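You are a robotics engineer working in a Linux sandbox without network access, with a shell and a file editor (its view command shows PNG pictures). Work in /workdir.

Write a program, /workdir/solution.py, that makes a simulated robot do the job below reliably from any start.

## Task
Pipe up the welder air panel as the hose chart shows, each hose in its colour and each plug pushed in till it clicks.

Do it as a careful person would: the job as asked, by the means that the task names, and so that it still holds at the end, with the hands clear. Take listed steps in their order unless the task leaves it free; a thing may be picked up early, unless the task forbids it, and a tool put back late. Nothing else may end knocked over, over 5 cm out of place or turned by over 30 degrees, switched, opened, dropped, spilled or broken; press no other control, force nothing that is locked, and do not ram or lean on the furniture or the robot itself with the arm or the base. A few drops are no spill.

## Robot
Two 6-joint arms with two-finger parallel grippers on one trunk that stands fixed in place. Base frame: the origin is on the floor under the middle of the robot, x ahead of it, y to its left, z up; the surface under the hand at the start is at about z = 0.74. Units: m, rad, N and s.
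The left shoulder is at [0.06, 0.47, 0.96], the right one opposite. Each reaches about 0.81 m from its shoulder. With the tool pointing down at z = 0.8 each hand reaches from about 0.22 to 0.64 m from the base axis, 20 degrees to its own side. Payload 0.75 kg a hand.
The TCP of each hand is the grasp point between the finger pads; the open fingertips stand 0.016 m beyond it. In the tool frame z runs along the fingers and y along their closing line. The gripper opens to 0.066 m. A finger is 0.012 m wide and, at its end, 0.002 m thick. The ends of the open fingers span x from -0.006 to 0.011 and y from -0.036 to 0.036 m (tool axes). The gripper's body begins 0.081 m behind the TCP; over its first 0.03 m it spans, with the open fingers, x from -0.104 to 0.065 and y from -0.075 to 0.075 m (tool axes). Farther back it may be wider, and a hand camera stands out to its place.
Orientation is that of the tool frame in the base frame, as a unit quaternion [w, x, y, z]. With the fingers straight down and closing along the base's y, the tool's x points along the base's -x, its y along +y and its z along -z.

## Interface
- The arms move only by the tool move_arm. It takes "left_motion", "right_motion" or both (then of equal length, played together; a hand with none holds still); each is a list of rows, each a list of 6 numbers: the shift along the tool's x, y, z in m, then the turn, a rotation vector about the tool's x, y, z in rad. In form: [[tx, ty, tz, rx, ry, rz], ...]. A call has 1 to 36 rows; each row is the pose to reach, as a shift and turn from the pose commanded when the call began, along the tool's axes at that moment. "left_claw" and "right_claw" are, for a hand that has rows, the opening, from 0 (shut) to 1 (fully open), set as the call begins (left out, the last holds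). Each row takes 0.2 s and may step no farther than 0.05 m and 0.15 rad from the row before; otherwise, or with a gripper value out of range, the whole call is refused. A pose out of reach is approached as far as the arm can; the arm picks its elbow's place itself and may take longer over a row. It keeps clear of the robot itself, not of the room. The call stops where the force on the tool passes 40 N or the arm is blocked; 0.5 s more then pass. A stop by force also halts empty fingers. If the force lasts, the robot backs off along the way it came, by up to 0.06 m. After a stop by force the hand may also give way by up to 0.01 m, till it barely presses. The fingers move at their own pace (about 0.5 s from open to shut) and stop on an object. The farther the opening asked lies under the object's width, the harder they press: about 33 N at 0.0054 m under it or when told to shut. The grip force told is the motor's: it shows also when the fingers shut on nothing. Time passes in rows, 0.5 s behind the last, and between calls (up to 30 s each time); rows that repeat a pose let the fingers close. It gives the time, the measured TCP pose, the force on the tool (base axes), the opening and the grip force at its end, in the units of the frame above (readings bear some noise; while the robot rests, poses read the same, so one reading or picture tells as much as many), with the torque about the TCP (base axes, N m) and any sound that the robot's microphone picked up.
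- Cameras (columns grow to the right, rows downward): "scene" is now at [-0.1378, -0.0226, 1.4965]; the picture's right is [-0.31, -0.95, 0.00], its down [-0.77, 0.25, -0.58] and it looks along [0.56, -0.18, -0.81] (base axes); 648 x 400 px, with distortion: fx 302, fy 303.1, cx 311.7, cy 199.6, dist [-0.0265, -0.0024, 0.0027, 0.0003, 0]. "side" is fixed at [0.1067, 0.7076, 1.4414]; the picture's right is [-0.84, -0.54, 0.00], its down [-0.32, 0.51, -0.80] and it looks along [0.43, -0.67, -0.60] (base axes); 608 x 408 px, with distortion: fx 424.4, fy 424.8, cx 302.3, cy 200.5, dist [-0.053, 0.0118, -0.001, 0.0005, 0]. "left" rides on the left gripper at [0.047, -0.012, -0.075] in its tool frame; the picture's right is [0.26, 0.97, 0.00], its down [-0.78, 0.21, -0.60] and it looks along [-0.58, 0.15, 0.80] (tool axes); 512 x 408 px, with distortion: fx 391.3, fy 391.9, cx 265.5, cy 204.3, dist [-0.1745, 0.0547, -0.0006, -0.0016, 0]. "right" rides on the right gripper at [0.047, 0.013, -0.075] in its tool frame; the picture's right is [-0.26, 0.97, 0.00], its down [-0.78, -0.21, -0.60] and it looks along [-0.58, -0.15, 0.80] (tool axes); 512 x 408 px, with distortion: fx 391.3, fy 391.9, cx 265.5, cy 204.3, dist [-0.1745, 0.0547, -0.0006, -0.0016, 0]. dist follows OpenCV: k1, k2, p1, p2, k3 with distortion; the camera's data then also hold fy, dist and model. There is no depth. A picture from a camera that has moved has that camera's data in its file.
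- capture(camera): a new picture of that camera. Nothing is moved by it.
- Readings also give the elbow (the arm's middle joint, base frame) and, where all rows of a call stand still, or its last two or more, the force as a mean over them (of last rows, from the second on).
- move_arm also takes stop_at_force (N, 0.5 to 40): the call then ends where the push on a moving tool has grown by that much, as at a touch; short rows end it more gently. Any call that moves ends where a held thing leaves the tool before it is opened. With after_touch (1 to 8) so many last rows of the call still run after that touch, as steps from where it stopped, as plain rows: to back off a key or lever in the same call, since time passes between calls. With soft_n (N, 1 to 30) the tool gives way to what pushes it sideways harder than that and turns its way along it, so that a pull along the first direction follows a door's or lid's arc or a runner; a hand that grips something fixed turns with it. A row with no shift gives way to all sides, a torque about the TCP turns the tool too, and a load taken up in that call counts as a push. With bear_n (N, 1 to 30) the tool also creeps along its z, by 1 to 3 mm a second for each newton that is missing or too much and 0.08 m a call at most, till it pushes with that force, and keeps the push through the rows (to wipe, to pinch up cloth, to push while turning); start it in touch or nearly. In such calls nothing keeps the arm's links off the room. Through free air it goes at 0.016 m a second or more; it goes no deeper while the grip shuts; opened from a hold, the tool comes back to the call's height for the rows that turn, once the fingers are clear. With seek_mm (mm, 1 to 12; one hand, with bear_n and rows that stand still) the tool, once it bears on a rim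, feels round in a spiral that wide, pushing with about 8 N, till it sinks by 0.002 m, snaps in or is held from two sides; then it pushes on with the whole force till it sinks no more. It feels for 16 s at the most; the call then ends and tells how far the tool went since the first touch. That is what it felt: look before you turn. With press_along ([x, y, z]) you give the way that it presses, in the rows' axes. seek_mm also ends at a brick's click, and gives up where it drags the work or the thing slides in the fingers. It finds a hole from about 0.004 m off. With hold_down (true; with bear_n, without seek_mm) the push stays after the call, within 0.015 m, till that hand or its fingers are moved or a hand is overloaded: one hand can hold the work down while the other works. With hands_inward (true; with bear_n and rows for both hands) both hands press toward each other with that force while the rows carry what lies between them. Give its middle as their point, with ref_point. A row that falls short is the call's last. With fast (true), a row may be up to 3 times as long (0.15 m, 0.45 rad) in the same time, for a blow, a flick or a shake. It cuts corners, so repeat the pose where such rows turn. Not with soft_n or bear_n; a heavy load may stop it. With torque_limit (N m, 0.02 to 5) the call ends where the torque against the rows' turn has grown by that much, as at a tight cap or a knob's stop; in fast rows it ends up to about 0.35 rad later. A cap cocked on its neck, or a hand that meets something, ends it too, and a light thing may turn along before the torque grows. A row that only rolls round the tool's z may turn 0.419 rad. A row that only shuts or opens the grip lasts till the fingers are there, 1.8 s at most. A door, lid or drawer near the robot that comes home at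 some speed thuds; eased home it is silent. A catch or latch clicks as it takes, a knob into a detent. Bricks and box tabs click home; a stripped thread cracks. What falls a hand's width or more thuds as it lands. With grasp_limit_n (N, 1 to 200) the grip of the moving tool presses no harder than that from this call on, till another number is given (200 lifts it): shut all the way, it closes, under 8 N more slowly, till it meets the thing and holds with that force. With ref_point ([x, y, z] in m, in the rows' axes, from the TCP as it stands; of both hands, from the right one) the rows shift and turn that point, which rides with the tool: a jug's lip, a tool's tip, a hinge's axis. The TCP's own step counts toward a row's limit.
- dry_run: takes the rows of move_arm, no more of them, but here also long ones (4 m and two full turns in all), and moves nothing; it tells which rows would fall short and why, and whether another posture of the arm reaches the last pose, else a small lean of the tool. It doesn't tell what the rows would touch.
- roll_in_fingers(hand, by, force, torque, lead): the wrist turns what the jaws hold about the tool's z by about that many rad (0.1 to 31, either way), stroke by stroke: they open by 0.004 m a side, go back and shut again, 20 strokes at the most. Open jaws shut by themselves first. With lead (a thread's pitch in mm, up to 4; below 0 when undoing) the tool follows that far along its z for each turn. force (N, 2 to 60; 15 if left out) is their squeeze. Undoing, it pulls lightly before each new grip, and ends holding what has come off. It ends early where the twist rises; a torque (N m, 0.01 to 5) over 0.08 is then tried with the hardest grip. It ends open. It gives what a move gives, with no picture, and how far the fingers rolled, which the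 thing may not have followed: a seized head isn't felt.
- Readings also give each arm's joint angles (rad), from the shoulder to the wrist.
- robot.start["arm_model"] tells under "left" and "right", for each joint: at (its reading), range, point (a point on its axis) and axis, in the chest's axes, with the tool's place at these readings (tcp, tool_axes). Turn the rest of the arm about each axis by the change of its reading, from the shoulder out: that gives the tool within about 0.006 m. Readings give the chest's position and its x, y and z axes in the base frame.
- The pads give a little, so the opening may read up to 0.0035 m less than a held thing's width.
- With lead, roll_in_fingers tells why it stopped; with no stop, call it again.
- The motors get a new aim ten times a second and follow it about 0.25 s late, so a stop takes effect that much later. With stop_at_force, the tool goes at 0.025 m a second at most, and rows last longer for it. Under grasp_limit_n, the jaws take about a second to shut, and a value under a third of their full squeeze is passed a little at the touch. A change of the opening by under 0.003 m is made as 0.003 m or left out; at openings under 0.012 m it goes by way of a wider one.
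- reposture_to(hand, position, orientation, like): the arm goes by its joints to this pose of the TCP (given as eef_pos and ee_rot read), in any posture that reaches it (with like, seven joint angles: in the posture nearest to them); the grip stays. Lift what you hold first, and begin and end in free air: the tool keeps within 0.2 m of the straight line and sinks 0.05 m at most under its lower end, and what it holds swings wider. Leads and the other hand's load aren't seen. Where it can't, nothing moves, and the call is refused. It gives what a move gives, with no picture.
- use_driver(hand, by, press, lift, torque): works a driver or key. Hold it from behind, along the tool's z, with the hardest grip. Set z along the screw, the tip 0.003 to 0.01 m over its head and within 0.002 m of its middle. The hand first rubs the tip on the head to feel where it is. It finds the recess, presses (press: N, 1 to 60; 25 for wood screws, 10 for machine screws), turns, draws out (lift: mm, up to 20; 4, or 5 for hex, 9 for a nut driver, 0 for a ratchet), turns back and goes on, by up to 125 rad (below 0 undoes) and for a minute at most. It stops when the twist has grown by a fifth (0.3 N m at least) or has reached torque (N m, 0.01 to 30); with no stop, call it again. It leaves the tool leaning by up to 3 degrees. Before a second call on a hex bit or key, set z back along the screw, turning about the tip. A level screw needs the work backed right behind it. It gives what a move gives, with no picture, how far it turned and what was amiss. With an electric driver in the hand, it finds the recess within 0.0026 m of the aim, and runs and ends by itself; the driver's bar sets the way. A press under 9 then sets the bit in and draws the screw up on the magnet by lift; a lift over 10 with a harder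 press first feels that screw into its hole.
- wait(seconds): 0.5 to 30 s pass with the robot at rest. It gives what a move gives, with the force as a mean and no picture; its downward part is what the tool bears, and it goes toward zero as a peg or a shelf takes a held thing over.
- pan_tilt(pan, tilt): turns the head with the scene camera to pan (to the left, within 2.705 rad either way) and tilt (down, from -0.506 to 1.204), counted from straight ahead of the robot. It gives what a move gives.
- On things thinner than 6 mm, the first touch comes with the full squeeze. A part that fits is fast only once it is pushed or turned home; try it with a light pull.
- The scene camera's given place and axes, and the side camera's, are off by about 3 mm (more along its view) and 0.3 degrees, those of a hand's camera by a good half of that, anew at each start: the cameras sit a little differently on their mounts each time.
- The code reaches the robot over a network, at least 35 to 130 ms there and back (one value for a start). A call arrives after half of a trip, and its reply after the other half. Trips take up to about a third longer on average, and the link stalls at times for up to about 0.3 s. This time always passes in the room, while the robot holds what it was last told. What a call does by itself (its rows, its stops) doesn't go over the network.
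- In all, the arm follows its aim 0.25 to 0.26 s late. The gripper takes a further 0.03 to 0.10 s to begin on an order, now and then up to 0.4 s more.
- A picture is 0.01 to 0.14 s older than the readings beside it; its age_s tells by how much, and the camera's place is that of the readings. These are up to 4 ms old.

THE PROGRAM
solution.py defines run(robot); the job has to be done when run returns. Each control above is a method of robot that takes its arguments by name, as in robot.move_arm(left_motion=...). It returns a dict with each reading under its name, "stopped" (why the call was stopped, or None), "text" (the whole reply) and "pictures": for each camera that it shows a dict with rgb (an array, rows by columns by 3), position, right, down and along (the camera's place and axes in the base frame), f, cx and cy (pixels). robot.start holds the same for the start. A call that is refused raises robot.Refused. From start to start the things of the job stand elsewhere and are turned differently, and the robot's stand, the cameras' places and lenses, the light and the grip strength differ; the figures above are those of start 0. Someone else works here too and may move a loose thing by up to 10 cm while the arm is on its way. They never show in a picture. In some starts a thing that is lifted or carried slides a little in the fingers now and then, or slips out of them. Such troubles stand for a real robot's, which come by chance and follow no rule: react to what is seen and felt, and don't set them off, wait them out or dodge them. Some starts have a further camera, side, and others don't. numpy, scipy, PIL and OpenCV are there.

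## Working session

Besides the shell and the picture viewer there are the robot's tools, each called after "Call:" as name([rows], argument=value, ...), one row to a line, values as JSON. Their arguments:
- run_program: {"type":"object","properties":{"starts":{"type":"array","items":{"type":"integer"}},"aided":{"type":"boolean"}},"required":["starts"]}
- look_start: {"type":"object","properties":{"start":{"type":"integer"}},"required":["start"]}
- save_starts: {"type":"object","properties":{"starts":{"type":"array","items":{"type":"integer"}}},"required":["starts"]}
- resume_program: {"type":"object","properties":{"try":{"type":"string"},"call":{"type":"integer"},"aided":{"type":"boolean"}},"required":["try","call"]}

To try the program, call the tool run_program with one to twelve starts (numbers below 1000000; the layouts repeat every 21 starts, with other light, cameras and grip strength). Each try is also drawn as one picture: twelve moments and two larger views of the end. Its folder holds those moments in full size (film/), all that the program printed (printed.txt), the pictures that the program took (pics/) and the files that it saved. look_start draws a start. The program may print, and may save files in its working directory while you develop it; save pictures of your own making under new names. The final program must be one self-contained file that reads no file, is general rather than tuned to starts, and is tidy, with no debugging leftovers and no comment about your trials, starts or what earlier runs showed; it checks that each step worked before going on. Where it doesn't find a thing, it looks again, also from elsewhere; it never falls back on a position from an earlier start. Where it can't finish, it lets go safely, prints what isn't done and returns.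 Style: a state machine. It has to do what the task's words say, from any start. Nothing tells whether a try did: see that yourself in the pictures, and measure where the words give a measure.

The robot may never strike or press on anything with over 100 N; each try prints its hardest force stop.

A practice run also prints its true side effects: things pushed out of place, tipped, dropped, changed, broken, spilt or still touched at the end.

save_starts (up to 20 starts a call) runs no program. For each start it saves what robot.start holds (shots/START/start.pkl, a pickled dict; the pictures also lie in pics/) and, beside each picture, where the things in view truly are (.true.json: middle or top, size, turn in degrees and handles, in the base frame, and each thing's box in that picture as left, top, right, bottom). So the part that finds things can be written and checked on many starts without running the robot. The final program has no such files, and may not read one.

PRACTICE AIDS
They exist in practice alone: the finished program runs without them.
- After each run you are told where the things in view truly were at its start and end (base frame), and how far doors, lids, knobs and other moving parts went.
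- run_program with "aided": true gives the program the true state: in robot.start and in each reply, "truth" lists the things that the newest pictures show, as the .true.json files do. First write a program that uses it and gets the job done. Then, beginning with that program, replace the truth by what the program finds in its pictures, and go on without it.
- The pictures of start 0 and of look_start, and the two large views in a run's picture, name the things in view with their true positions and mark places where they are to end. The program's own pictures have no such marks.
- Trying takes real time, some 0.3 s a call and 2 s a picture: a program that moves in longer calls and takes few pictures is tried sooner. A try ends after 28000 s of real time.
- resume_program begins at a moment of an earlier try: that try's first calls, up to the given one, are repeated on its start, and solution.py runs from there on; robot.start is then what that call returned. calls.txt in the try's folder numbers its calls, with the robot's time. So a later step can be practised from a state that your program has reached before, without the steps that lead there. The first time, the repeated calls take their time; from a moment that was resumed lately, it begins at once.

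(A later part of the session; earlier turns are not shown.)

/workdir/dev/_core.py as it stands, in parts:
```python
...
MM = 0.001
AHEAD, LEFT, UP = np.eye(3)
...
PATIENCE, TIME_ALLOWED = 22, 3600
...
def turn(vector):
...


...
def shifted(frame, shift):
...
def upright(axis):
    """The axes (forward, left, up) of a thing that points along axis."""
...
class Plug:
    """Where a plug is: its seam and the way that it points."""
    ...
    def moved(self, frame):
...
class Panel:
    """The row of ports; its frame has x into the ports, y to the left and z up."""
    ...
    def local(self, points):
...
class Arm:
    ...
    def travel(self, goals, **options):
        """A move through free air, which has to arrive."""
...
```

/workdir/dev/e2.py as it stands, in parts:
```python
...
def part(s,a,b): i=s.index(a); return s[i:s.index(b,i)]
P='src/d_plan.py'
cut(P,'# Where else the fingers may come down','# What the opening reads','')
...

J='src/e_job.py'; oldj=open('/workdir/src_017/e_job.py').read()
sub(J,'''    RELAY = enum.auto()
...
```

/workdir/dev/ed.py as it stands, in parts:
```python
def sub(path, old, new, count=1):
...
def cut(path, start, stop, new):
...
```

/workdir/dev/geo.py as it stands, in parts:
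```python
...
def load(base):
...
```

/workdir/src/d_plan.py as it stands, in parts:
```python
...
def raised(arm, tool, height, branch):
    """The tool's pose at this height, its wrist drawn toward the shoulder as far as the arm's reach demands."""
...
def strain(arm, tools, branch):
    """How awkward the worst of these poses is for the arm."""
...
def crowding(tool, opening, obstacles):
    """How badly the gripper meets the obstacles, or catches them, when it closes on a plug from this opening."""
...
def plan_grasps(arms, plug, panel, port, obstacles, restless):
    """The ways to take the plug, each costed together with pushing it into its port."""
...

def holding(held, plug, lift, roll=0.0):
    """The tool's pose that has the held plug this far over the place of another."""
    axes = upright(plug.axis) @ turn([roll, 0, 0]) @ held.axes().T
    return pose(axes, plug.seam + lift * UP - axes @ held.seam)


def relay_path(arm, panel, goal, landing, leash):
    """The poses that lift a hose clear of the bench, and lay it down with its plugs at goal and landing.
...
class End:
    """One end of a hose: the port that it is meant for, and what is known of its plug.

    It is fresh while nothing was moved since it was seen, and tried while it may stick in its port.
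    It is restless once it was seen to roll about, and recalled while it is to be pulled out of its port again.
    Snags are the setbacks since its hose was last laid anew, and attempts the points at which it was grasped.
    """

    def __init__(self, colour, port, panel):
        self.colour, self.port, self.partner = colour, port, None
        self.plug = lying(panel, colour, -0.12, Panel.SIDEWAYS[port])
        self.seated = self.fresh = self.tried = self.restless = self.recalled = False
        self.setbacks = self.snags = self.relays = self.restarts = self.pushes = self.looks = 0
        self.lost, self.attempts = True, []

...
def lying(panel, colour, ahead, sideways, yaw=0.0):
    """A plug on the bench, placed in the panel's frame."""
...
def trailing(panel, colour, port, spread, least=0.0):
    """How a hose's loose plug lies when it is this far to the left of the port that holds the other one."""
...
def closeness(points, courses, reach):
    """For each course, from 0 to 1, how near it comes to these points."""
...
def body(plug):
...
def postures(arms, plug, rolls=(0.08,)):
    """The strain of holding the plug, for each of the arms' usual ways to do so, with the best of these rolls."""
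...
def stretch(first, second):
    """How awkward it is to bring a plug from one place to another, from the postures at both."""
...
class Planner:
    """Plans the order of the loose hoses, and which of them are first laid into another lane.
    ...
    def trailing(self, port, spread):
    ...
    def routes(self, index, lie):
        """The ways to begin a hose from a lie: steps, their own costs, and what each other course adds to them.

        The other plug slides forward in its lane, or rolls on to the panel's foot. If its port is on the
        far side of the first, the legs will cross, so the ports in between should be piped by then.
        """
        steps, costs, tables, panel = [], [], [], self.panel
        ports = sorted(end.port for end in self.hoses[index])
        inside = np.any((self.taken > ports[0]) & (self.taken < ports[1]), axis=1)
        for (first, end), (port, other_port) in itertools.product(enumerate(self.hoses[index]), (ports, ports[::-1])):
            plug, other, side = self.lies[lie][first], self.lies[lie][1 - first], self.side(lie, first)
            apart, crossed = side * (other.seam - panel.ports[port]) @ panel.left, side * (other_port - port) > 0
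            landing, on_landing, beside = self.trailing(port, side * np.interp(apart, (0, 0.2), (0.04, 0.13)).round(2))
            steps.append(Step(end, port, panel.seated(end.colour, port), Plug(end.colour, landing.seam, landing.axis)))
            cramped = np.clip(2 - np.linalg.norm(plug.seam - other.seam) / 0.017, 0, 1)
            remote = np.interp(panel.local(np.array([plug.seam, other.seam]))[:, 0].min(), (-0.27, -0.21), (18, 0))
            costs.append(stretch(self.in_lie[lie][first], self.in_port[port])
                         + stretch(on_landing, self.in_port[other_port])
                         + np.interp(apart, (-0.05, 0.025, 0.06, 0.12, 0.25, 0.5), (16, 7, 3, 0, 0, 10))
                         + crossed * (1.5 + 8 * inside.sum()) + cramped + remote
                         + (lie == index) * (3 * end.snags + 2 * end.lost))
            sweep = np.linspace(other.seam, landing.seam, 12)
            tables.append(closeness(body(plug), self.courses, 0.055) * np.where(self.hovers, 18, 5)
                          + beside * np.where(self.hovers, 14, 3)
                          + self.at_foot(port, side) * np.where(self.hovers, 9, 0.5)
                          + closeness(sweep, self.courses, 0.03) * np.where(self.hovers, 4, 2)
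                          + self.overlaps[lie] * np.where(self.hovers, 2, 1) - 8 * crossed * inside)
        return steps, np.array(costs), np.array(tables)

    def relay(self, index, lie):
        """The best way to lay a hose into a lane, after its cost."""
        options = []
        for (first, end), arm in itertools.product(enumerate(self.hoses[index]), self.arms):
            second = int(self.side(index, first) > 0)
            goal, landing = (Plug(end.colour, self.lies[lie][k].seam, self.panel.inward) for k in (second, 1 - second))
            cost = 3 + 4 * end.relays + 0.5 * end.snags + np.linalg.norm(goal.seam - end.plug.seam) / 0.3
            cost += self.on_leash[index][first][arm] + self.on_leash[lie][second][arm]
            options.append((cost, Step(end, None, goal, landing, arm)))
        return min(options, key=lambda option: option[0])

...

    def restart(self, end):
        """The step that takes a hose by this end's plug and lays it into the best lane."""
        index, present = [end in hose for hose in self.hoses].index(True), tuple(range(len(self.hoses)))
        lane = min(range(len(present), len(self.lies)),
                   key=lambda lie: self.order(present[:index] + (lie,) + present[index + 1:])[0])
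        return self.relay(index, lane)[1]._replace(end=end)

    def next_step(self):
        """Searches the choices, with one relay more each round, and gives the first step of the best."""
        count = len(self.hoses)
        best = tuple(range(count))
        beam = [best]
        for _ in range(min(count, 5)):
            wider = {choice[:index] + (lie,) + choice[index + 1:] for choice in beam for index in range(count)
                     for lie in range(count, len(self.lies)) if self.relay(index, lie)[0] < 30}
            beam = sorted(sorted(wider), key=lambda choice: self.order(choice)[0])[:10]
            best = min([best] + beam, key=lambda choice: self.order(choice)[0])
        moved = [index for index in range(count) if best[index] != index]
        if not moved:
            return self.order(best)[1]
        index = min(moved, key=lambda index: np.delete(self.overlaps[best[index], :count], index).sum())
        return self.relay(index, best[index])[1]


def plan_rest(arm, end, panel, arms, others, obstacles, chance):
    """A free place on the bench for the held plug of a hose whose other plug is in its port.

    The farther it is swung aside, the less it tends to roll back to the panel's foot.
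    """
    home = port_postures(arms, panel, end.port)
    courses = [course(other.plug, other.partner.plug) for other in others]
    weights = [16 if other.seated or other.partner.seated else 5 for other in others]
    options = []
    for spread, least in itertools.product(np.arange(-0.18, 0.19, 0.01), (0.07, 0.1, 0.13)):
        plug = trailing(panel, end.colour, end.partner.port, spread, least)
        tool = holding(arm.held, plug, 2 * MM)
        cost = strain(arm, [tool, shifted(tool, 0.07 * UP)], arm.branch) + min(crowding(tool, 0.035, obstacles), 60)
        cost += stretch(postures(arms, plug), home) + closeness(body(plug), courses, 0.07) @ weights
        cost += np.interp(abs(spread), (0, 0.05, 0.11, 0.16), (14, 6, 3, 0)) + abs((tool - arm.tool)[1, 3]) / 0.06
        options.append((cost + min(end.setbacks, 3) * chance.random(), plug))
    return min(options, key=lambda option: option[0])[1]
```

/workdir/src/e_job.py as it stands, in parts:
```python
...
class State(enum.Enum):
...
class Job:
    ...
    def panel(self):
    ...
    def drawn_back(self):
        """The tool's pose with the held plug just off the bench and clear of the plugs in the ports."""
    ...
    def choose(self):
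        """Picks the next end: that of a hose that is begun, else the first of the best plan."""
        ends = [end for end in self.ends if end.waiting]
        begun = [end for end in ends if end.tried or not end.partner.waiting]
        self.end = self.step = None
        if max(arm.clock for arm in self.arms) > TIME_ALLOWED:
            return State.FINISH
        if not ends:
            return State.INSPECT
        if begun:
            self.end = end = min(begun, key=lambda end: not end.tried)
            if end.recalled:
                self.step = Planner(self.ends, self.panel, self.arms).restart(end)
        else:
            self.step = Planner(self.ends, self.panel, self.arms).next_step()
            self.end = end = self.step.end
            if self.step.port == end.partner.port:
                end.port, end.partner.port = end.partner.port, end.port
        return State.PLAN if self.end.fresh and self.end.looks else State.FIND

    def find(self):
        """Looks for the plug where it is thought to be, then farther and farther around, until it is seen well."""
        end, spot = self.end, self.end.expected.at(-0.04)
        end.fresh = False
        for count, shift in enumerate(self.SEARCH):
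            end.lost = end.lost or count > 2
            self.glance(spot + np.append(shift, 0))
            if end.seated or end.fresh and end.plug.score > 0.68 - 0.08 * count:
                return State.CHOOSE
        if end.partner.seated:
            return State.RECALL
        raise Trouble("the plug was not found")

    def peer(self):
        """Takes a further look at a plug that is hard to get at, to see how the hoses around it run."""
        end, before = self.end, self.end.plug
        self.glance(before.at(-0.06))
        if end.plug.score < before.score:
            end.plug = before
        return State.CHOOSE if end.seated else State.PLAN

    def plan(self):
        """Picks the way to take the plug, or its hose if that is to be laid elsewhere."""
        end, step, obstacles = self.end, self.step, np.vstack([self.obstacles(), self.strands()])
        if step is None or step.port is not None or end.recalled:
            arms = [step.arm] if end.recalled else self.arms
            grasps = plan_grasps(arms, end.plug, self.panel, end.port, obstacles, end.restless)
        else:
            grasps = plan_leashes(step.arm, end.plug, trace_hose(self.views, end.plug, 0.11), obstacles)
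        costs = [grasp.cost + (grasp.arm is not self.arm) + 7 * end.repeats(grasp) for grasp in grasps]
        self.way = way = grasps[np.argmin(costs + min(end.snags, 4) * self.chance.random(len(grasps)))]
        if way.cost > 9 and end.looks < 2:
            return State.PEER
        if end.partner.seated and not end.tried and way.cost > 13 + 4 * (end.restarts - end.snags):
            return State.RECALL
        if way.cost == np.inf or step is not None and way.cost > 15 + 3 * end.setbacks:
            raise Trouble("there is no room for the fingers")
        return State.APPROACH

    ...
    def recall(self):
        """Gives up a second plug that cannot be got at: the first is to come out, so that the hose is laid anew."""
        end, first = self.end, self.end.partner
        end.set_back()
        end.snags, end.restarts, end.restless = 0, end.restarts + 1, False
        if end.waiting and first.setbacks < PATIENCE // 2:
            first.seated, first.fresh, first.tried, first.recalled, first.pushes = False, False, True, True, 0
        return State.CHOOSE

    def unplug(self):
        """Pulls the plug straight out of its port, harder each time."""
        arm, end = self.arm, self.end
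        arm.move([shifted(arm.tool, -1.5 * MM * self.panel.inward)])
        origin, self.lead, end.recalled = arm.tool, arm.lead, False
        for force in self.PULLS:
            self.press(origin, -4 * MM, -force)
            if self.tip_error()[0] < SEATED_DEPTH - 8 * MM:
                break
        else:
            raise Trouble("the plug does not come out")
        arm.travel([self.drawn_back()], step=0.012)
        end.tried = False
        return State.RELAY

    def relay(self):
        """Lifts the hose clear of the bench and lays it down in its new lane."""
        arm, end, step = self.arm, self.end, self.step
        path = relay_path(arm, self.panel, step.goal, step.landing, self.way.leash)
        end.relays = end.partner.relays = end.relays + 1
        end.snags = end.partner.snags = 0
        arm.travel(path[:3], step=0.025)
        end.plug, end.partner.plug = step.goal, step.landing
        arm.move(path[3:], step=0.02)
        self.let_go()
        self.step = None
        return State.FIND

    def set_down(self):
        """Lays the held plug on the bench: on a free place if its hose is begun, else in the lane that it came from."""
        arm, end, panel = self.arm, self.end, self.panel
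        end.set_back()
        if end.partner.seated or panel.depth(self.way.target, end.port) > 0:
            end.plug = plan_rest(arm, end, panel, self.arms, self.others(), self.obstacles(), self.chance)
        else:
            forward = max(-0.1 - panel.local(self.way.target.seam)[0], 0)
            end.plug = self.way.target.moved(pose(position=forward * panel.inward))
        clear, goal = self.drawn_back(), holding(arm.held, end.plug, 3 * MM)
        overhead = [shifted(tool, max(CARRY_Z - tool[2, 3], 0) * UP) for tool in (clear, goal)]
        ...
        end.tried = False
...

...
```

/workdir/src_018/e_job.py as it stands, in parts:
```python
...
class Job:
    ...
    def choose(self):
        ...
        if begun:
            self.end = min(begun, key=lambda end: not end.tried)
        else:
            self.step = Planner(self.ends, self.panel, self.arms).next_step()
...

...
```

View /workdir/pics/a.png

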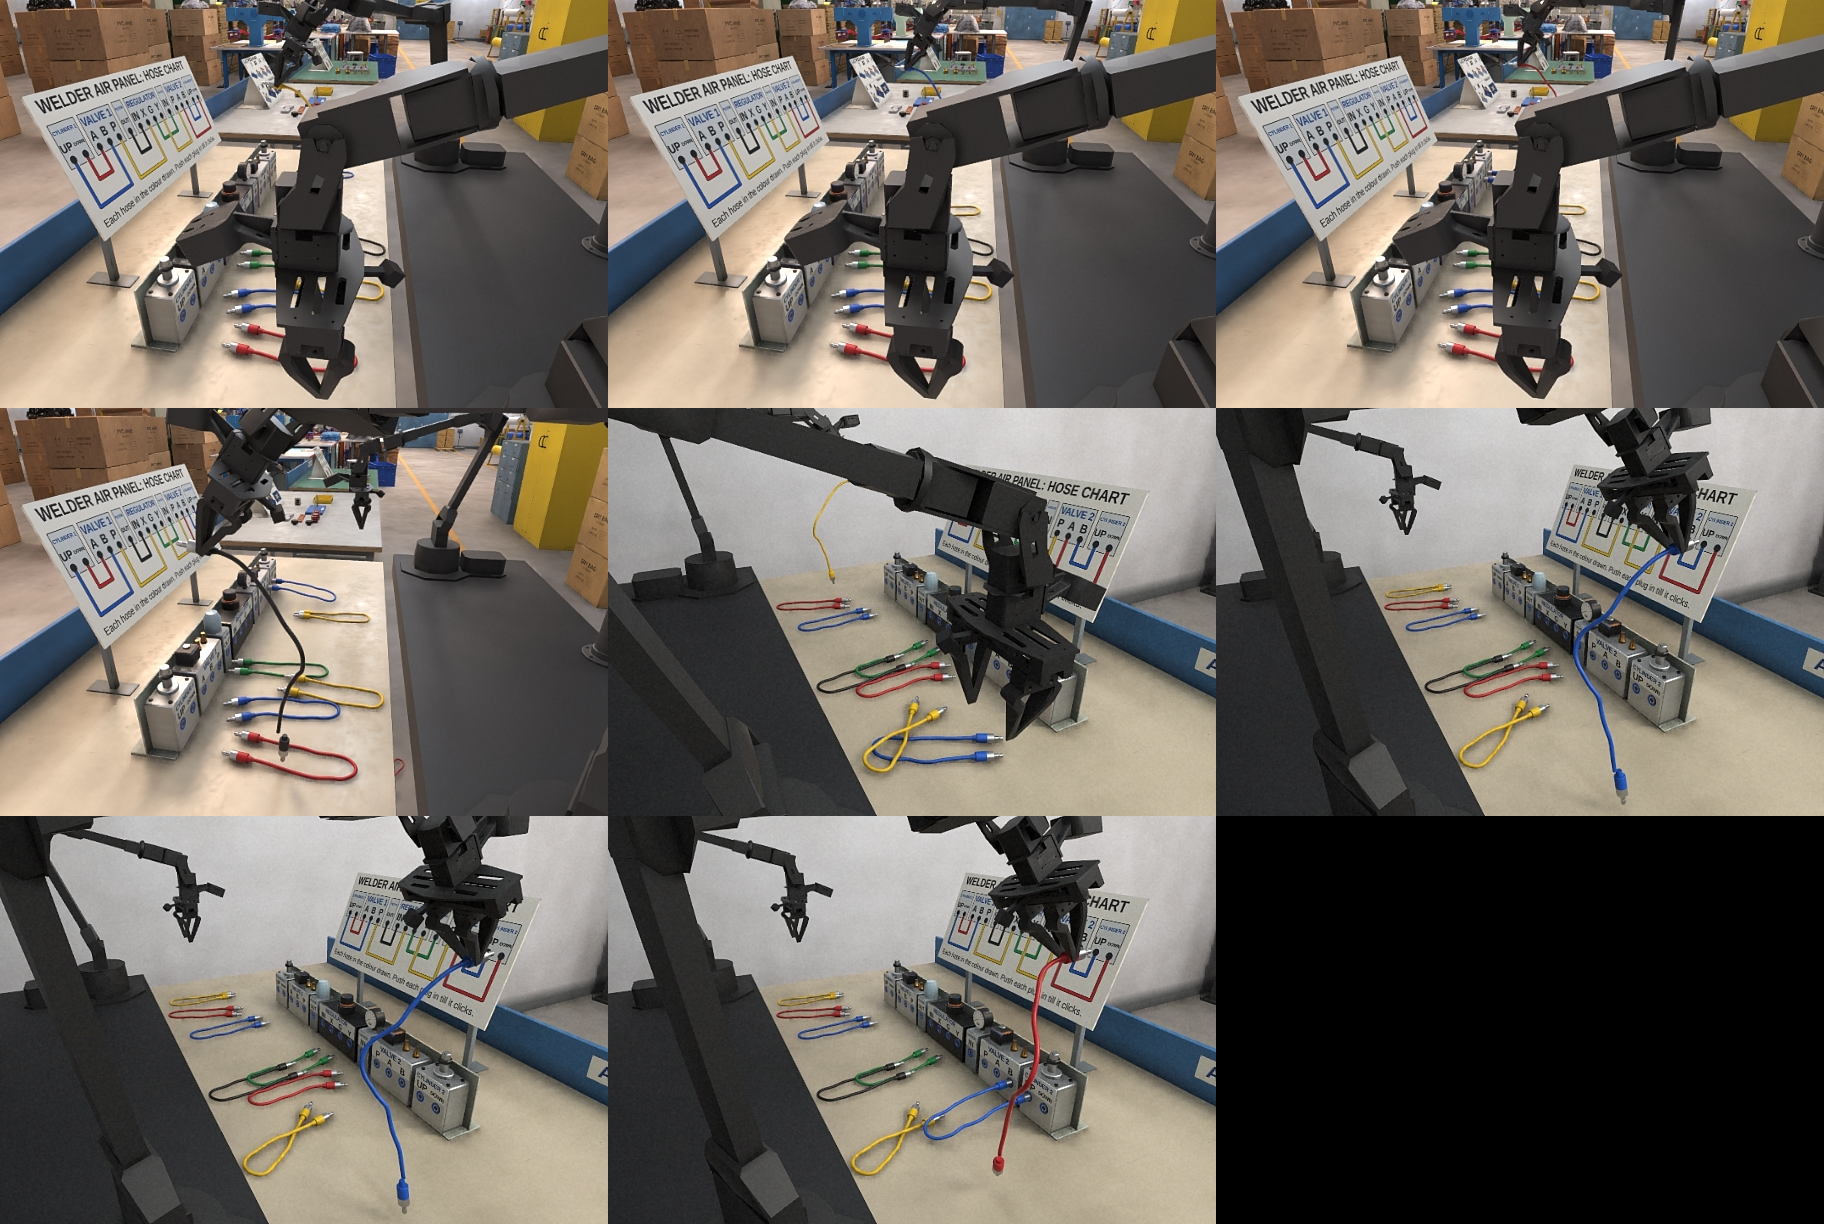

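```bash
cd /workdir/dev && for r in 016 017 018; do python r1.py $r; done | cut -c1-130 | awk '{print}' | sed 's/ 8\]/]/g; s/ 7\]/]/g' > /tmp/rel.txt; wc -l /tmp/rel.txt; cut -d' ' -f1,2,5,8- /tmp/rel.txt | head -120; python -c "import mujoco" 2>&1 | tail -1
```

```text
123 /tmp/rel.txt
54 red12 L97 > [-140 -488] | 15 [-179 -463]/42 *12 [-178 -439]/49 15 [-188 -391]/91
54 blue0 L97 > [-140 488] | *0 [-142 523]/4 3 [-138 503]/16
54 yellow4 L97 > [-140 248] | *4 [-138 267]/-0 7 [-137 210]/-3
54 black6 L97 > [-140 152] | 5 [-144 137]/5 *6 [-142 119]/15
54 blue13 L97 > [-140 -328] | *13 [-161 -298]/47 14 [-138 -298]/69
54 red12 L91 > [-140 -448] | *12 [-164 -414]/63 15 [-142 -410]/82
55 blue3 L97 > [-140 488] | 0 [-138 500]/14 *3 [-141 519]/2
55 yellow4 L97 > [-140 288] | *4 [-139 314]/-1 7 [-136 295]/13
55 black6 L97 > [-140 152] | 5 [-136 138]/5 *6 [-134 116]/16
55 red15 L97 > [-140 -488] | 12 [-135 -497]/-9 *15 [-137 -516]/3
56 red12 L67 > [-140 -448] | *12 [-124 -473]/-12
56 blue3 L91 > [-140 488] | 0 [-134 494]/13 *3 [-137 512]/0
56 green10 L67 > [-140 -128] | *10 [-141 -156]/-10
56 green10 L97 > [-140 -128] | 8 [-135 -137]/-13 *10 [-138 -156]/-0
56 blue14 L85 > [-140 -488] | 13 [-133 -496]/-13 *14 [-139 -521]/-3
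56 red15 L103 > [-140 -408 9] | *15 [-141 -425]/6 12 [-148 -350 9]/14
57 red15 L97 > [-140 -488] | 12 [-140 -495]/7 12 [-180 -374]/37 *15 [-138 -493]/7
57 green8 L103 > [-140 -128] | *8 [-141 -168]/-7 10 [-173 -87]/48
57 blue3 L97 > [-140 32] | 0 [-139 14]/-15 *3 [-142 -4]/-3
57 green10 L97 > [-140 -72] | 8 [-143 -71]/-29 *10 [-137 -43]/-0
57 red15 L85 > [-140 -448 9] | *15 [-145 -472]/-18
57 red15 L85 > [-140 -472 9] | *15 [-141 -430]/9 12 [-135 -448]/23
58 red12 L97 6] > [-140 -472] | *12 [-143 -424]/12 15 [-138 -441]/25
58 green8 L121 > [-139 -168] | 
58 blue3 L49 > [-140 72] | THUD *3 [-135 56]/-4
58 yellow4 L103 > [-140 -112] | *4 [-137 -87]/0 7 [-128 -105]/13 11 [-157 -270]/122
59 blue3 L97 > [-140 488] | 0 [-162 421]/-66 *3 [-136 491]/-17
59 black5 L121 > [-140 248] | *5 [-142 275]/2 6 [-140 256]/13
59 red15 L97 > [-140 -48] | 12 [-146 -11]/54 12 [-147 13]/77 *15 [-147 -29]/47
59 red15 L109 > [-140 -88] | 12 [-116 -80]/41 12 [-169 0]/60 *15 [-116 -80]/41
59 yellow9 L97 > [-140 -32] | *9 [-143 -20]/2 11 [-156 -65]/-33
59 yellow9 L121 > [-140 -32] | *9 [-120 -34]/-9 11 [-125 -91]/-11
60 red15 L97 6] > [-140 -488] | 12 [-142 -458]/62 *15 [-126 -531]/12
60 blue0 L79 > [-140 488] | *0 [-137 514]/3 3 [-131 472]/6
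60 green8 L121 > [-140 -152] | *8 [-145 -131]/-4 10 [-178 -215]/-64
60 yellow7 L97 > [-140 248] | 4 [-138 254]/12 *7 [-139 274]/1
60 yellow9 L97 > [-140 -208] | 11 [-128 -196]/-7 *9 [-137 -239]/-5
61 red15 L85 > [-139 -487] | 12 [-133 -498]/-15 *15 [-138 -518]/-3
61 blue0 L97 > [-140 488] | *0 [-144 509]/11 3 [-185 337]/-41
61 blue0 L85 5] > [-140 488] | *0 [-139 524]/4 3 [-134 505]/15
61 yellow7 L97 > [-140 248] | 4 [-135 227]/3 *7 [-138 267]/-1
61 black6 L103 6] > [-140 168] | 5 [-161 138]/-40 *6 [-139 187]/-2
62 blue14 L97 > [-140 -408] | 13 [-138 -423]/-14 *14 [-140 -442]/-1
62 red12 L43 > [-140 -488] | *12 [-126 -519]/-15 15 [-107 -438]/-3
62 green10 L97 > [-140 -128] | 8 [-142 -71]/11 *10 [-140 -152]/-1
62 blue3 L97 > [-140 8] | 0 [-131 -9]/5 *3 [-131 16]/-4
62 yellow11 L97 > [-140 -312] | 9 [-140 -339]/-0 *11 [-141 -287]/1
63 red1 L97 > [-140 488] | *1 [-139 523]/11 2 [-129 504]/22
63 black5 L121 > [-140 328] | 
63 black6 L37 > [-140 328] | 5 [-147 363]/-3 *6 [-214 467]/72
63 yellow9 L97 > [-141 -72] | *9 [-129 -50]/-4 11 [-141 -135]/-20
64 red15 L97 > [-140 -488] | *15 [-138 -503]/2
64 blue0 L97 > [-140 488] | *0 [-137 514]/1 3 [-133 488]/10
64 yellow4 L97 > [-140 288] | *4 [-140 312]/1 7 [-136 290]/13
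64 green8 L115 > [-140 -128] | *8 [-138 -150]/3 10 [-134 -131]/-9
64 red12 L85 > [-140 -488] | 15 [-132 -514]/-20 *12 [-139 -534]/-7
65 blue0 L97 > [-140 488] | *0 [-138 523]/7 3 [-132 497]/15
65 red12 L67 6] > [-140 -448] | *12 [-130 -483]/-15
65 green10 L67 > [-140 -128] | 8 [-116 -99]/-9 *10 [-128 -156]/-11
65 blue14 L97 > [-140 -288] | 13 [-138 -301]/-13 *14 [-138 -320]/-1
65 red12 L97 > [-140 -488] | *12 [-123 -371]/50 15 [-13 -351 49]/2
66 red12 L97 > [-140 -488] | *12 [-136 -536]/9 15 [-138 -517]/-4
66 blue3 L97 > [-140 488] | 0 [-137 441]/-13 *3 [-127 511]/-3
66 yellow7 L115 > [-140 288] | 4 [-133 284]/7 *7 [-137 303]/-2
66 black6 L97 > [-140 -48] | 5 [-140 -57]/15 *6 [-130 -73]/26
66 green10 L115 > [-140 32] | 8 [-98 48]/-2 *10 [-103 -15]/-8
66 black6 L97 > [-140 -72] | *6 [-104 -23]/21 5 [-82 -74]/19
66 green8 L97 > [-140 8] | *8 [-118 67]/21 10 [-99 4]/16
66 black5 L121 > [-140 -88] | 6 [-143 -80]/11 *5 [-142 -103]/-15
66 black5 L61 > [-140 192] | 6 [-148 211]/47 *5 [-144 179]/18
67 red12 L97 > [-140 -488] | *12 [-136 -505]/6 15 [-134 -486]/-6
67 blue0 L97 6] > [-140 72] | *0 [-137 55]/0 3 [-159 99]/39
67 green10 L121 > [-140 -192] | 8 [-193 -201]/-63 *10 [-149 -145]/-53
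67 yellow4 L97 > [-140 -112] | *4 [-136 -84]/19 7 [-134 -108]/-14
68 red15 L97 > [-140 -488] | 12 [-135 -494]/-9 *15 [-138 -513]/4
68 blue3 L97 > [-140 512] | 0 [-140 490]/-15 *3 [-141 472]/-3
68 yellow4 L97 > [-140 248] | *4 [-139 267]/-1 7 [-137 248]/12
68 green10 L43 > [-140 -128] | 8 [-114 -79]/-0 *10 [-129 -163]/-16
69 blue0 L97 > [-140 488] | *0 [-139 520]/1 3 [-136 502]/13
69 yellow4 L97 > [-140 248] | *4 [-138 269]/-2 7 [-135 230]/3
69 red15 L97 > [-140 -448] | 12 [-139 -464]/0 *15 [-138 -483]/13
69 green8 L97 > [-140 -128] | *8 [-106 -189]/5 10 [-106 -159]/-2
69 black5 L97 > [-140 8] | *5 [-143 52]/9 *5 [-143 51]/9 6 [-137 34]/21
70 red12 L97 > [-140 -488] | *12 [-113 -517]/-14 15 [-114 -490]/12
70 blue3 L97 6] > [-140 512] | 0 [-137 495]/-14 *3 [-139 476]/-2
70 green10 L103 > [-140 -128] | 8 [-134 -139]/3 *10 [-129 -169]/12
71 red15 L121 > [-140 -448] | 12 [-88 -485]/-0 *15 [-93 -537]/-2
71 blue3 L97 > [-140 488] | 0 [-134 501]/13 *3 [-138 519]/1
71 yellow7 L97 > [-140 288] | 4 [-139 261]/-1 *7 [-140 309]/-3
71 green10 L109 > [-140 -128] | 8 [-143 -125]/8 *10 [-137 -150]/16
71 blue13 L121 > [-140 -432] | *13 [-134 -412]/4 14 [-191 -568]/-46
72 red15 L97 > [-140 -488] | 12 [-133 -493]/-8 *15 [-136 -512]/5
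72 blue0 L97 > [-140 488] | *0 [-140 520]/2 3 [-137 502]/14
72 yellow4 L79 > [-140 248] | *4 [-118 302]/31 7 [-113 274]/2
72 green8 L103 > [-140 -152] | *8 [-139 -130]/-4 10 [-144 -158]/-31
73 red12 L103 > [-140 -488] | 15 [-131 -496]/10 *12 [-132 -498]/10 15 [-147 -413]/28
73 blue0 L91 > [-140 448] | *0 [-136 480]/2 3 [-141 446]/-28
73 yellow7 L97 6] > [-140 248] | 4 [-136 221]/-0 *7 [-137 270]/-0
73 black5 L109 > [-140 168] | *5 [-140 198]/4 6 [-137 178]/15
73 red15 L85 > [-140 -472] | 12 [-130 -459]/19 *15 [-135 -441]/5
74 red15 L97 > [-140 -488] | 12 [-138 -515]/-2 *15 [-139 -538]/8
74 blue0 L97 > [-140 448] | THUD *0 [-138 480]/2 3 [-135 462]/14
74 yellow7 L97 > [-140 272] | 4 [-129 254]/-17 *7 [-138 238]/-9
74 green10 L103 > [-140 -128] | 8 [-136 -112]/-2 *10 [-139 -147]/4
75 red12 L97 > [-140 -488] | *12 [-142 -579]/-80 15 [-165 -571]/-61
75 blue0 L97 > [-140 488] | *0 [-141 552]/7 3 [-138 529]/17
75 yellow4 L97 > [-140 288] | *4 [-132 310]/6
75 black6 L97 > [-140 152] | 5 [-130 135]/4 *6 [-138 38]/-17
75 blue13 L97 > [-140 -328] | *13 [-144 -327]/40 14 [-155 -264]/90
75 yellow7 L97 > [-140 248] | *7 [-139 275]/1 4 [-135 257]/14
75 blue14 L97 > [-140 -328] | *14 [-148 -320 9]/40 13 [-134 -295]/68
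75 blue13 L103 > [-140 -328] | 14 [-189 -280]/54 *13 [-149 -309]/55
75 blue13 L49 > [-140 -352] | 
75 blue14 L85 9] > [-140 -352] | 13 [-159 -328]/26 *14 [-151 -287]/64
76 blue3 L97 > [-140 488] | 0 [-134 501]/14 *3 [-137 521]/2
76 yellow4 L97 > [-140 288] | *4 [-139 311]/-0 7 [-135 288]/10
76 black6 L97 > [-140 152] | 5 [-111 115]/-3 *6 [-112 82]/1
76 yellow11 L97 > [-140 -32] | 9 [-135 -26]/12 *11 [-138 -4]/1
77 red12 L67 > [-140 -448] | *12 [-113 -488]/-18 15 [-100 -369]/7
77 blue3 L91 > [-140 488] | 0 [-135 500]/15 *3 [-138 518]/3
```

```bash
cd /workdir && grep -n -A18 '^def relay_path' src_018/d_plan.py; grep -n -A14 'def relay(self):' src_018/e_job.py; cat dev/ed.py; cat src/c_arm.py
```

```text
274:def relay_path(arm, held, panel, goal, landing):
275-    """The poses that lift a hose clear of the bench, and lay it down with its plugs at goal and landing.
276-
277-    The other plug hangs below and comes down first; the hand then draws back and aside.
278-    """
279-    plug, (back, lane, _) = held.moved(arm.tool), panel.local(goal.seam)
280-    side = np.sign((landing.seam - goal.seam) @ panel.left)
281-    spots = [Plug(plug.colour, plug.seam - (panel.local(plug.seam)[0] + 0.1) * panel.inward, plug.axis)]
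282-    spots += [lying(panel, plug.colour, back + ahead, lane + side * aside)
283-              for ahead, aside in ((0.07, 0.08), (0.08, 0.08), (0.06, 0.05), (0.03, 0.005), (0, 0))]
284-    tools = [holding(held, spot, lift) for spot, lift in zip(spots, (RELAY_LIFT, RELAY_LIFT, 0.175, 0.125, 0.065, 5 * MM))]
285-    return [shifted(arm.tool, 0.04 * UP)] + [raised(arm, tool, tool[2, 3], 1) for tool in tools[:3]] + tools[3:]
286-
287-
288-# ---------------------------------------------------------------- planning the order
289-
290-# The lanes in which a hose may be laid out of the way, how far from the panel its plugs then lie,
291-# how far behind the boot it is held for that, and how high it is lifted.
292-LANES, LANE_DISTANCE, RELAY_LEASH, RELAY_LIFT = np.arange(-0.5, 0.51, 0.04), 0.14, 0.08, 0.27
419:    def relay(self):
420-        """Lifts the hose clear of the bench and lays it down in its new lane."""
421-        arm, end, step = self.arm, self.end, self.step
422-        path = relay_path(arm, arm.held, self.panel, step.goal, step.landing)
423-        end.relays = end.partner.relays = end.relays + 1
424-        end.snags = end.partner.snags = 0
425-        arm.travel(path[:3], step=0.025)
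426-        end.plug, end.partner.plug = step.goal, step.landing
427-        arm.move(path[3:], step=0.02)
428-        self.let_go()
429-        self.step = None
430-        return State.FIND
431-
432-    def haul(self):
433-        """Lifts a hose whose free plug is out of sight, and lays it down sideways along the panel."""
def sub(path, old, new, count=1):
    path='/workdir/'+path; s=open(path).read(); assert s.count(old)>=1, (path, old[:60]); open(path,'w').write(s.replace(old,new,count))
def cut(path, start, stop, new):
    path='/workdir/'+path; s=open(path).read(); a=s.index(start); b=s.index(stop,a) if stop else len(s); open(path,'w').write(s[:a]+new+s[b:])
# ---------------------------------------------------------------- the arms

class Chain:
    """The kinematics of one arm: swing, lift and elbow, then a wrist of twist, bend and spin."""

    USED = [0, 1, 3, 4, 5, 6]

    def __init__(self, model, chest, side):
        points = np.vstack([model["point"], model["tcp"]])[[1, 3, 5, 7]] + chest
        self.signs = np.array([-side, 1, 1, -side, 1, -side])
        self.low, self.high = np.array(model["range"])[self.USED].T
        self.shoulder = points[0]
        self.upper, self.fore, self.hand = np.linalg.norm(np.diff(points, axis=0), axis=1)
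        upper = (points[1] - points[0]) @ turn(UP * self.signs[0] * model["at"][0])
        self.crank = np.arctan2(upper[0], upper[2]) - model["at"][1]

    def forward(self, joints):
        swing, lift, elbow, twist, bend, spin = joints * self.signs
        base = turn(UP * swing)
        upper, fore = base @ turn(LEFT * (lift + self.crank)), base @ turn(LEFT * (lift + elbow))
        axes = fore @ turn(UP * twist) @ turn(LEFT * bend) @ turn(UP * spin)
        return pose(axes, self.shoulder + self.upper * upper[:, 2] + self.fore * fore[:, 2] + self.hand * axes[:, 2])

    def inverse(self, tool, branch):
        """The joint angles for a tool pose with the wrist bent to this side (1 or -1), or None."""
        wrist = tool[:3, 3] - self.hand * tool[:3, 2] - self.shoulder
        span = np.linalg.norm(wrist)
        if not 0.05 < span < self.upper + self.fore:
            return None
        swing, slope = np.arctan2(wrist[1], wrist[0]), np.arccos(wrist[2] / span)
        excess = (self.upper ** 2 - self.fore ** 2) / span
        lift = slope - np.arccos((span + excess) / (2 * self.upper)) - self.crank
        pitch = slope + np.arccos((span - excess) / (2 * self.fore))
        rest = (turn(UP * swing) @ turn(LEFT * pitch)).T @ tool[:3, :3]
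        twist = np.arctan2(branch * rest[1, 2], branch * rest[0, 2])
        spin = np.arctan2(branch * rest[2, 1], -branch * rest[2, 0])
        bend = branch * np.arccos(np.clip(rest[2, 2], -1, 1))
        return self.signs * [swing, lift, pitch - lift, twist, bend, spin]


class Calibration:
    """A Kalman filter over the panel's place and, per arm, its joints' errors and its camera's seat.

    A joint's error is a lasting zero and a play that changes as the arm moves.
    """

    PANEL = np.array([8 * MM, 7 * MM, 0.012, 0.5 * MM])
    ZEROS = np.array([0.025, 0.01, 0.01, 0.05, 0.04, 0.05])
    PLAY = np.array([0.0015, 0.0015, 0.0015, 0.003, 0.003, 0.003])
    SEAT = np.array([2 * MM] * 3 + [0.003] * 3)

    def __init__(self, panel):
        self.state = np.concatenate([panel, np.zeros(36)])
        self.spread = np.diag(np.concatenate([self.PANEL] + [self.ZEROS, self.PLAY, self.SEAT] * 2) ** 2)
        self.postures = dict.fromkeys(HANDS, np.zeros(6))

    @property
    def panel(self):
        return Panel(*self.state[:4])

    @staticmethod
    def slots(arm):
        return np.append(np.arange(4), 4 + 18 * HANDS.index(arm.hand) + np.arange(18))

    def errors(self, arm):
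        return self.state[self.slots(arm)[4:16]].reshape(2, 6).sum(0)

    def frames(self, arm, values=None):
        """The true poses of the arm's tool and camera."""
        values = self.state[self.slots(arm)] if values is None else values
        tool = arm.chain.forward(arm.joints + values[4:10] + values[10:16])
        return tool, tool @ pose(turn(values[19:22]), values[16:19]) @ arm.mount

    def fade(self, arm):
        """Forgets the play as far as the arm has moved since its last picture."""
        kept = 0.95 * np.exp(-np.linalg.norm(arm.joints - self.postures[arm.hand]) / 0.5)
        play = self.slots(arm)[10:16]
        self.postures[arm.hand] = arm.joints
        self.state[play] *= kept
        self.spread[play] *= kept
        self.spread[:, play] *= kept
        self.spread[play, play] += (1 - kept ** 2) * self.PLAY ** 2

    def learn(self, arm, view):
        """Learns from the rings in a hand picture; gives the ports whose rings it has used."""
        slots = self.slots(arm)
        prior, spread = self.state[slots], self.spread[np.ix_(slots, slots)]

        def expected(values):
            ports, camera = Panel(*values[:4]).ports, self.frames(arm, values)[1]
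            distances = np.linalg.norm(ports - camera[:3, 3], axis=1)
            return np.column_stack([view.project(ports, camera), np.log(distances)]).ravel()

        def fit(rings):
            rows = np.concatenate([3 * port + np.arange(3) for port in rings])
            readings = np.concatenate([ring[0] for ring in rings.values()])
            noise, values = block_diag(*[ring[1] for ring in rings.values()]), prior
            for _ in range(3):
                slopes = jacobian(expected, values)[rows]
                surprise = readings - expected(values)[rows] + slopes @ (values - prior)
                weight = np.linalg.inv(slopes @ spread @ slopes.T + noise)
                values = prior + spread @ slopes.T @ weight @ surprise
            return surprise @ weight @ surprise, slopes, weight, surprise

        panel = self.panel
        seen = [(spot[0], measure_ring(view, panel, place(panel.frame, np.append(0, spot))))
                for spot in spot_rings(view, panel)]
        seen = [(across, ring) for across, ring in seen if ring is not None]
        namings = set()
        for shift in np.arange(-0.05, 0.051, 0.004):
            misses = np.abs(np.array([across + shift for across, _ in seen])[:, None] - Panel.SIDEWAYS)
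            namings.add(tuple((k, row.argmin()) for k, row in enumerate(misses) if row.min() < 0.012))
        fits = []
        for naming in namings - {()}:
            rings = {port: seen[k][1] for k, port in naming}
            cost, *rest = fit(rings)
            if cost < 25 + 8 * len(rings):
                fits.append((cost - 20 * len(rings), rings, rest))
        if not fits:
            return []
        _, rings, (slopes, weight, surprise) = min(fits, key=lambda entry: entry[0])
        gain = self.spread[:, slots] @ slopes.T @ weight
        self.state = self.state + gain @ surprise
        self.spread = self.spread - gain @ slopes @ self.spread[slots]
        return sorted(rings)


class Arm:
    """One arm: what it reads, where it truly is, what it holds, and moves in true poses."""

    # How far each joint gives way to a torque, in rad per N m.
    GIVE = np.array([4.7, 3.6, 2.5, 16, 4.5, 30]) * 1e-3

    def __init__(self, robot, hand):
        self.robot, self.hand = robot, hand
        self.side = 1 if hand == "left" else -1
        self.chain = Chain(robot.start["arm_model"][hand], robot.start["chest position"], self.side)
        self.calibration = self.held = None
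        self.clicked = False
        self.take(robot.start)
        self.aim, self.astray = self.read, True
        self.mount = np.linalg.inv(self.read) @ View(robot.start["pictures"][hand]).frame

    def take(self, reply):
        w, x, y, z = reply[self.hand + "_ee_rot"]
        self.branch = 1 if reply[self.hand + "_joint angles"][5] > 0 else -1
        self.read = pose(Rotation.from_quat([x, y, z, w]).as_matrix(), reply[self.hand + "_eef_pos"])
        self.gap, self.clock = reply[self.hand + "_finger_gap"], reply["clock"]
        self.force = np.array(reply[self.hand + "_ft_force"])
        self.listen(reply)

    def listen(self, reply):
        """Notes whether a plug has clicked home, and has not popped out again."""
        heard = str(reply.get("heard"))
        self.clicked = (self.clicked or "snap" in heard or "click" in heard) and "pop" not in heard

    @property
    def joints(self):
        return self.chain.inverse(self.read, self.branch)

    @property
    def errors(self):
        return np.zeros(6) if self.calibration is None else self.calibration.errors(self)

    @property
    def tool(self):
        return self.chain.forward(self.joints + self.errors)

    def lags(self, joints):
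        """How far friction and weight make each joint trail its aim when it rises and when it falls."""
        lever = self.chain.upper * np.sin(joints[1] + self.chain.crank)
        return 1e-3 * np.array([[4, 1 - 25 * lever, 0.5, 2, 5, 1.5], [-4, -24 - 95 * lever, -11.5, -2, -4, -1.5]])

    def give(self, force, point):
        """How far each joint gives way when this point of the tool presses with this force."""
        return self.GIVE * (force @ jacobian(lambda joints: place(self.chain.forward(joints), point), self.joints + self.errors))

    def solve(self, goal, branch):
        """The joint readings at which the tool is truly at goal, or None if the arm works badly there."""
        joints = self.chain.inverse(goal, branch)
        if joints is None:
            return None
        joints = joints - self.errors
        inside = np.all((joints > self.chain.low + 0.04) & (joints < self.chain.high - 0.04))
        return joints if inside and joints[2] > 0.6 and branch * joints[4] > 0.2 and abs(joints[3]) < 2.5 else None

    def resting(self, joints):
        """The pose to command so that the arm comes to rest at these joint readings."""
        return self.chain.forward(joints + self.lags(joints).mean(0))

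    def jump(self, joints):
        """Goes to a posture by the joints, after which the commanded pose is known exactly."""
        if joints is None:
            raise Trouble("the pose is out of reach")
        aim = self.resting(joints)
        x, y, z, w = Rotation.from_matrix(aim[:3, :3]).as_quat().tolist()
        reply = self.robot.reposture_to(hand=self.hand, position=aim[:3, 3].tolist(), orientation=[w, x, y, z],
                                        like=np.insert(joints, 2, 0).tolist())
        self.take(reply)
        self.aim, self.astray = aim, False
        if reply["stopped"]:
            self.aim, self.astray = self.resting(self.joints), True
            raise Trouble("the arm was stopped: " + str(reply["stopped"]))

    def send(self, aims, opening=None):
        """Commands read poses, one a row."""
        steps = [np.linalg.inv(self.aim) @ aim for aim in aims]
        order = {self.hand + "_motion": [np.append(step[:3, 3], turn_vector(step[:3, :3])).tolist() for step in steps]}
        if opening is not None:
            order[self.hand + "_claw"] = float(np.clip(opening / FULL_OPENING, 0, 1))
        reply = self.robot.move_arm(**order)
        self.take(reply)
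        self.aim = aims[-1]
        if "now the measured one" in reply["text"]:
            self.aim, self.astray = self.resting(self.joints), True
        return reply

    @property
    def lead(self):
        """How far each joint's aim is ahead of it now."""
        return self.chain.inverse(self.aim, self.branch) - self.joints

    def slide(self, goal, lead, pulse=False):
        """One short step to a true pose with this lead, which is exact while no joint turns back.

        A pulse stays there for a moment only and takes the step back.
        """
        joints = self.chain.inverse(goal, self.branch)
        if joints is None:
            raise Trouble("the pose is out of reach")
        aim = self.chain.forward(joints - self.errors + lead)
        aims = [between(self.aim, aim, share) for share in shares(self.aim, aim, 0.04, 0.12)]
        return self.send(aims + [aim, aim] + aims[::-1] + [self.aim] if pulse else aims)

    def grip(self, opening):
        self.send([self.aim] * 2, opening)

    def path(self, goals, step):
        """Joint angles along straight lines through true poses; bad stretches are bridged by the joints."""
        stations, tool = [self.joints], self.tool
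        for goal in goals:
            for share in shares(tool, goal, step, 0.12):
                joints = self.solve(between(tool, goal, share), self.branch)
                if joints is not None:
                    count = int(np.abs(joints - stations[-1]).max() / 0.2) + 1
                    stations += list(np.linspace(stations[-1], joints, count + 1)[1:])
            tool = goal
        if joints is None:
            raise Trouble("the pose is out of reach")
        return stations

    def move(self, goals, step=0.028, opening=None):
        """Moves the tool through true poses, leading each joint by its lag."""
        stations = self.path(goals, step)
        way, aims = np.zeros(6), [self.aim]
        for before, joints in zip(stations, stations[1:]):
            way = np.where(np.abs(joints - before) > 7e-4, np.sign(joints - before), way)
            rising, falling = self.lags(joints)
            aim = self.chain.forward(joints + (rising * (1 + way) + falling * (1 - way)) / 2)
            aims += [between(aims[-1], aim, share) for share in shares(aims[-1], aim, 0.048, 0.145)]
        for first in range(1, len(aims), 36):
            reply = self.send(aims[first:first + 36], opening)
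            if reply["stopped"]:
                break
        return reply

    def travel(self, goals, **options):
        """A move through free air, which has to arrive."""
        reply = self.move(goals, **options)
        if reply["stopped"]:
            raise Trouble("the move was stopped: " + str(reply["stopped"]))
        if np.linalg.norm((self.tool - goals[-1])[:3, 3]) > 0.02:
            self.astray = True
            raise Trouble("the hand did not arrive")

    def feel(self, goals):
        """Goes down through true poses in short steps, until the fingers stand on something."""
        for goal in goals:
            before = self.aim
            self.slide(goal, self.lead)
            if self.force[2] > 9 or self.astray:
                break
        if self.force[2] > 9 and not self.astray:
            self.send([before])

    def look(self, hidden=()):
        """A picture from the hand's camera, placed where it truly is, with these plugs blanked out.

        It also measures how the held plug lies between the fingers.
        """
        reply = self.robot.capture(camera=self.hand)
        self.listen(reply)
        view = View(reply["pictures"][self.hand])
        self.read = view.frame @ np.linalg.inv(self.mount)
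        self.calibration.fade(self)
        view.tool, view.frame = self.calibration.frames(self)
        for side in (-1, 1):
            view.hide(place(view.tool, (FINGER + [0, self.gap / 2, 0]) * [1, side, 1]), 4)
        held = [] if self.held is None else [fit_held(view, self.held).moved(view.tool)]
        view.bare = view.open.copy()
        for plug in held + list(hidden):
            for corners in plug.hulls():
                view.hide(corners, 1)
        before = view.frame
        view.rings = self.calibration.learn(self, view)
        view.tool, view.frame = self.calibration.frames(self)
        for plug in held:
            self.held = plug.moved(np.linalg.inv(view.tool) @ view.frame @ np.linalg.inv(before))
        return view


def shares(first, second, step, angle):
    """Equal parts of the way between two poses, none longer than step or turning more than angle."""
    spin = np.linalg.norm(turn_vector(first[:3, :3].T @ second[:3, :3]))
    count = int(np.ceil(max(np.linalg.norm((second - first)[:3, 3]) / step, spin / angle, 1e-6)))
    return np.arange(1, count + 1) / count
```

```bash
cd /workdir && cat > dev/e3.py <<'E'
from ed import *
cut('src/d_plan.py','def relay_path(','# ---------------------------------------------------------------- planning the order','''def relay_path(arm, panel, goal, landing):
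    """The poses that lift a hose clear of the bench, and lay it down with its plugs at goal and landing.

    The other plug hangs below and comes down first; the hand then draws back and aside.
    """
    plug, (back, lane, _) = arm.held.moved(arm.tool), panel.local(goal.seam)
    side = np.sign((landing.seam - goal.seam) @ panel.left)
    spots = [Plug(plug.colour, plug.seam - (panel.local(plug.seam)[0] + 0.1) * panel.inward, plug.axis)]
    spots += [lying(panel, plug.colour, back + ahead, lane + side * aside)
              for ahead, aside in ((0.07, 0.08), (0.08, 0.08), (0.06, 0.05), (0.03, 0.005), (0, 0))]
    tools = [holding(arm.held, spot, lift) for spot, lift in zip(spots, (0.27, 0.27, 0.175, 0.125, 0.065, 5 * MM))]
    return [shifted(arm.tool, 0.04 * UP)] + [raised(arm, tool, tool[2, 3], arm.branch) for tool in tools[:3]] + tools[3:]


''')
sub('src/d_plan.py','''def holding(held, plug, lift, roll=0.0):
    """The tool's pose that has the held plug this far over the place of another."""
    axes = upright(plug.axis) @ turn([roll, 0, 0]) @ held.axes().T''','''def holding(held, plug, lift):
    """The tool's pose that has the held plug this far over the place of another."""
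    axes = upright(plug.axis) @ held.axes().T''')
cut('src/d_plan.py','    def restart(self, end):','    def next_step(self):','')
sub('src/d_plan.py','''    It is restless once it was seen to roll about, and recalled while it is to be pulled out of its port again.
''','''    It is restless once it was seen to roll about, tangled once it was given up until its hose is laid anew,
    and recalled while it is to be pulled out of its port again for that.
''')
sub('src/d_plan.py','self.restless = self.recalled = False','self.restless = self.tangled = self.recalled = False')
sub('src/d_plan.py','''(lie == index) * (3 * end.snags + 2 * end.lost))''','''(lie == index) * (3 * end.snags + 2 * end.lost + 20 * (end.tangled or end.partner.tangled)))''')
sub('src/d_plan.py','''            cost = 3 + 4 * end.relays + 0.5 * end.snags + np.linalg.norm(goal.seam - end.plug.seam) / 0.3
''','''            cost = 3 + 4 * end.relays + 0.5 * end.snags + 4 * end.tangled + np.linalg.norm(goal.seam - end.plug.seam) / 0.3
''')
cut('src/d_plan.py','''    """A free place on the bench for the held plug of a hose''','    home = port_postures','''    """A free place on the bench for the held plug.

    With the hose's other plug in its port, it rolls back to the panel's foot the less, the farther it is swung aside.
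    """
''')
cut('src/d_plan.py','''        plug = trailing(panel, end.colour, end.partner.port, spread, least)''','''    return min(options, key=lambda option: option[0])[1]
''','''        if end.partner.seated:
            plug = trailing(panel, end.colour, end.partner.port, spread, least)
            cost = np.interp(abs(spread), (0, 0.05, 0.11, 0.16), (14, 6, 3, 0))
        else:
            plug = lying(panel, end.colour, -least, Panel.SIDEWAYS[end.port] + spread / 2)
            cost = (0.13 - least) / 0.015
        tool = holding(arm.held, plug, 2 * MM)
        cost += strain(arm, [tool, shifted(tool, 0.07 * UP)], arm.branch) + min(crowding(tool, 0.035, obstacles), 60)
        cost += stretch(postures(arms, plug), home) + closeness(body(plug), courses, 0.07) @ weights
        cost += abs((tool - arm.tool)[1, 3]) / 0.06 + min(end.setbacks, 3) * chance.random()
        options.append((cost, plug))
''')
J='src/e_job.py'
sub(J,'''            self.end = end = min(begun, key=lambda end: not end.tried)
            if end.recalled:
                self.step = Planner(self.ends, self.panel, self.arms).restart(end)
''','''            self.end = min(begun, key=lambda end: not end.tried)
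''')
sub(J,'''        if step is None or step.port is not None or end.recalled:
            arms = [step.arm] if end.recalled else self.arms
            grasps = plan_grasps(arms, end.plug''','''        if step is None or step.port is not None:
            grasps = plan_grasps(self.arms, end.plug''')
sub(J,'''or step is not None and way.cost > 15''','''or not end.partner.seated and way.cost > 15''')
sub(J,'''        end.snags, end.restarts, end.restless = 0, end.restarts + 1, False
        if end.waiting and first.setbacks < PATIENCE // 2:
''','''        end.snags, end.restarts, end.restless = 0, end.restarts + 1, False
        if end.waiting and first.setbacks < PATIENCE // 2:
            end.tangled = True
''')
sub(J,'''        arm.travel([self.drawn_back()], step=0.012)
        end.tried = False
        return State.RELAY''','''        arm.travel([self.drawn_back()], step=0.012)
        return State.SET_DOWN''')
sub(J,'''step.goal, step.landing, self.way.leash)
        end.relays = end.partner.relays = end.relays + 1
        end.snags = end.partner.snags = 0
''','''step.goal, step.landing)
        for each in (end, end.partner):
            each.relays, each.snags, each.tangled = each.relays + 1, 0, False
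''')
sub(J,'''on a free place if its hose is begun, else in the lane that it came from."""''','''on a free place if its hose was begun, else in the lane that it came from."""''')
E
cd dev && python e3.py && cd .. && ./build.sh 16 && grep -n 'holding(' src/*.py; python - <<'E'
import json,glob
f=sorted(glob.glob('/workdir/shots/*/pics/*scene*.true.json')+glob.glob('/workdir/shots/*/*scene*.true.json'))[:1]
print(f); d=json.load(open(f[0])); print([t['name'] for t in (d if isinstance(d,list) else d['things'])])
E
```

```text
src/d_plan.py:219:def holding(held, plug, lift):
src/d_plan.py:235:    tools = [holding(arm.held, spot, lift) for spot, lift in zip(spots, (0.27, 0.27, 0.175, 0.125, 0.065, 5 * MM))]
src/d_plan.py:493:        tool = holding(arm.held, plug, 2 * MM)
src/e_job.py:460:        clear, goal = self.drawn_back(), holding(arm.held, end.plug, 3 * MM)
['/workdir/shots/0/pics/000_scene.true.json']
['blue air hose', 'blue hose plug', 'blue hose plug', 'red air hose', 'red hose plug', 'red hose plug', 'yellow air hose', 'yellow hose plug', 'yellow hose plug', 'black air hose', 'black hose plug', 'black hose plug', 'green air hose', 'green hose plug', 'green hose plug', 'yellow air hose']
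```

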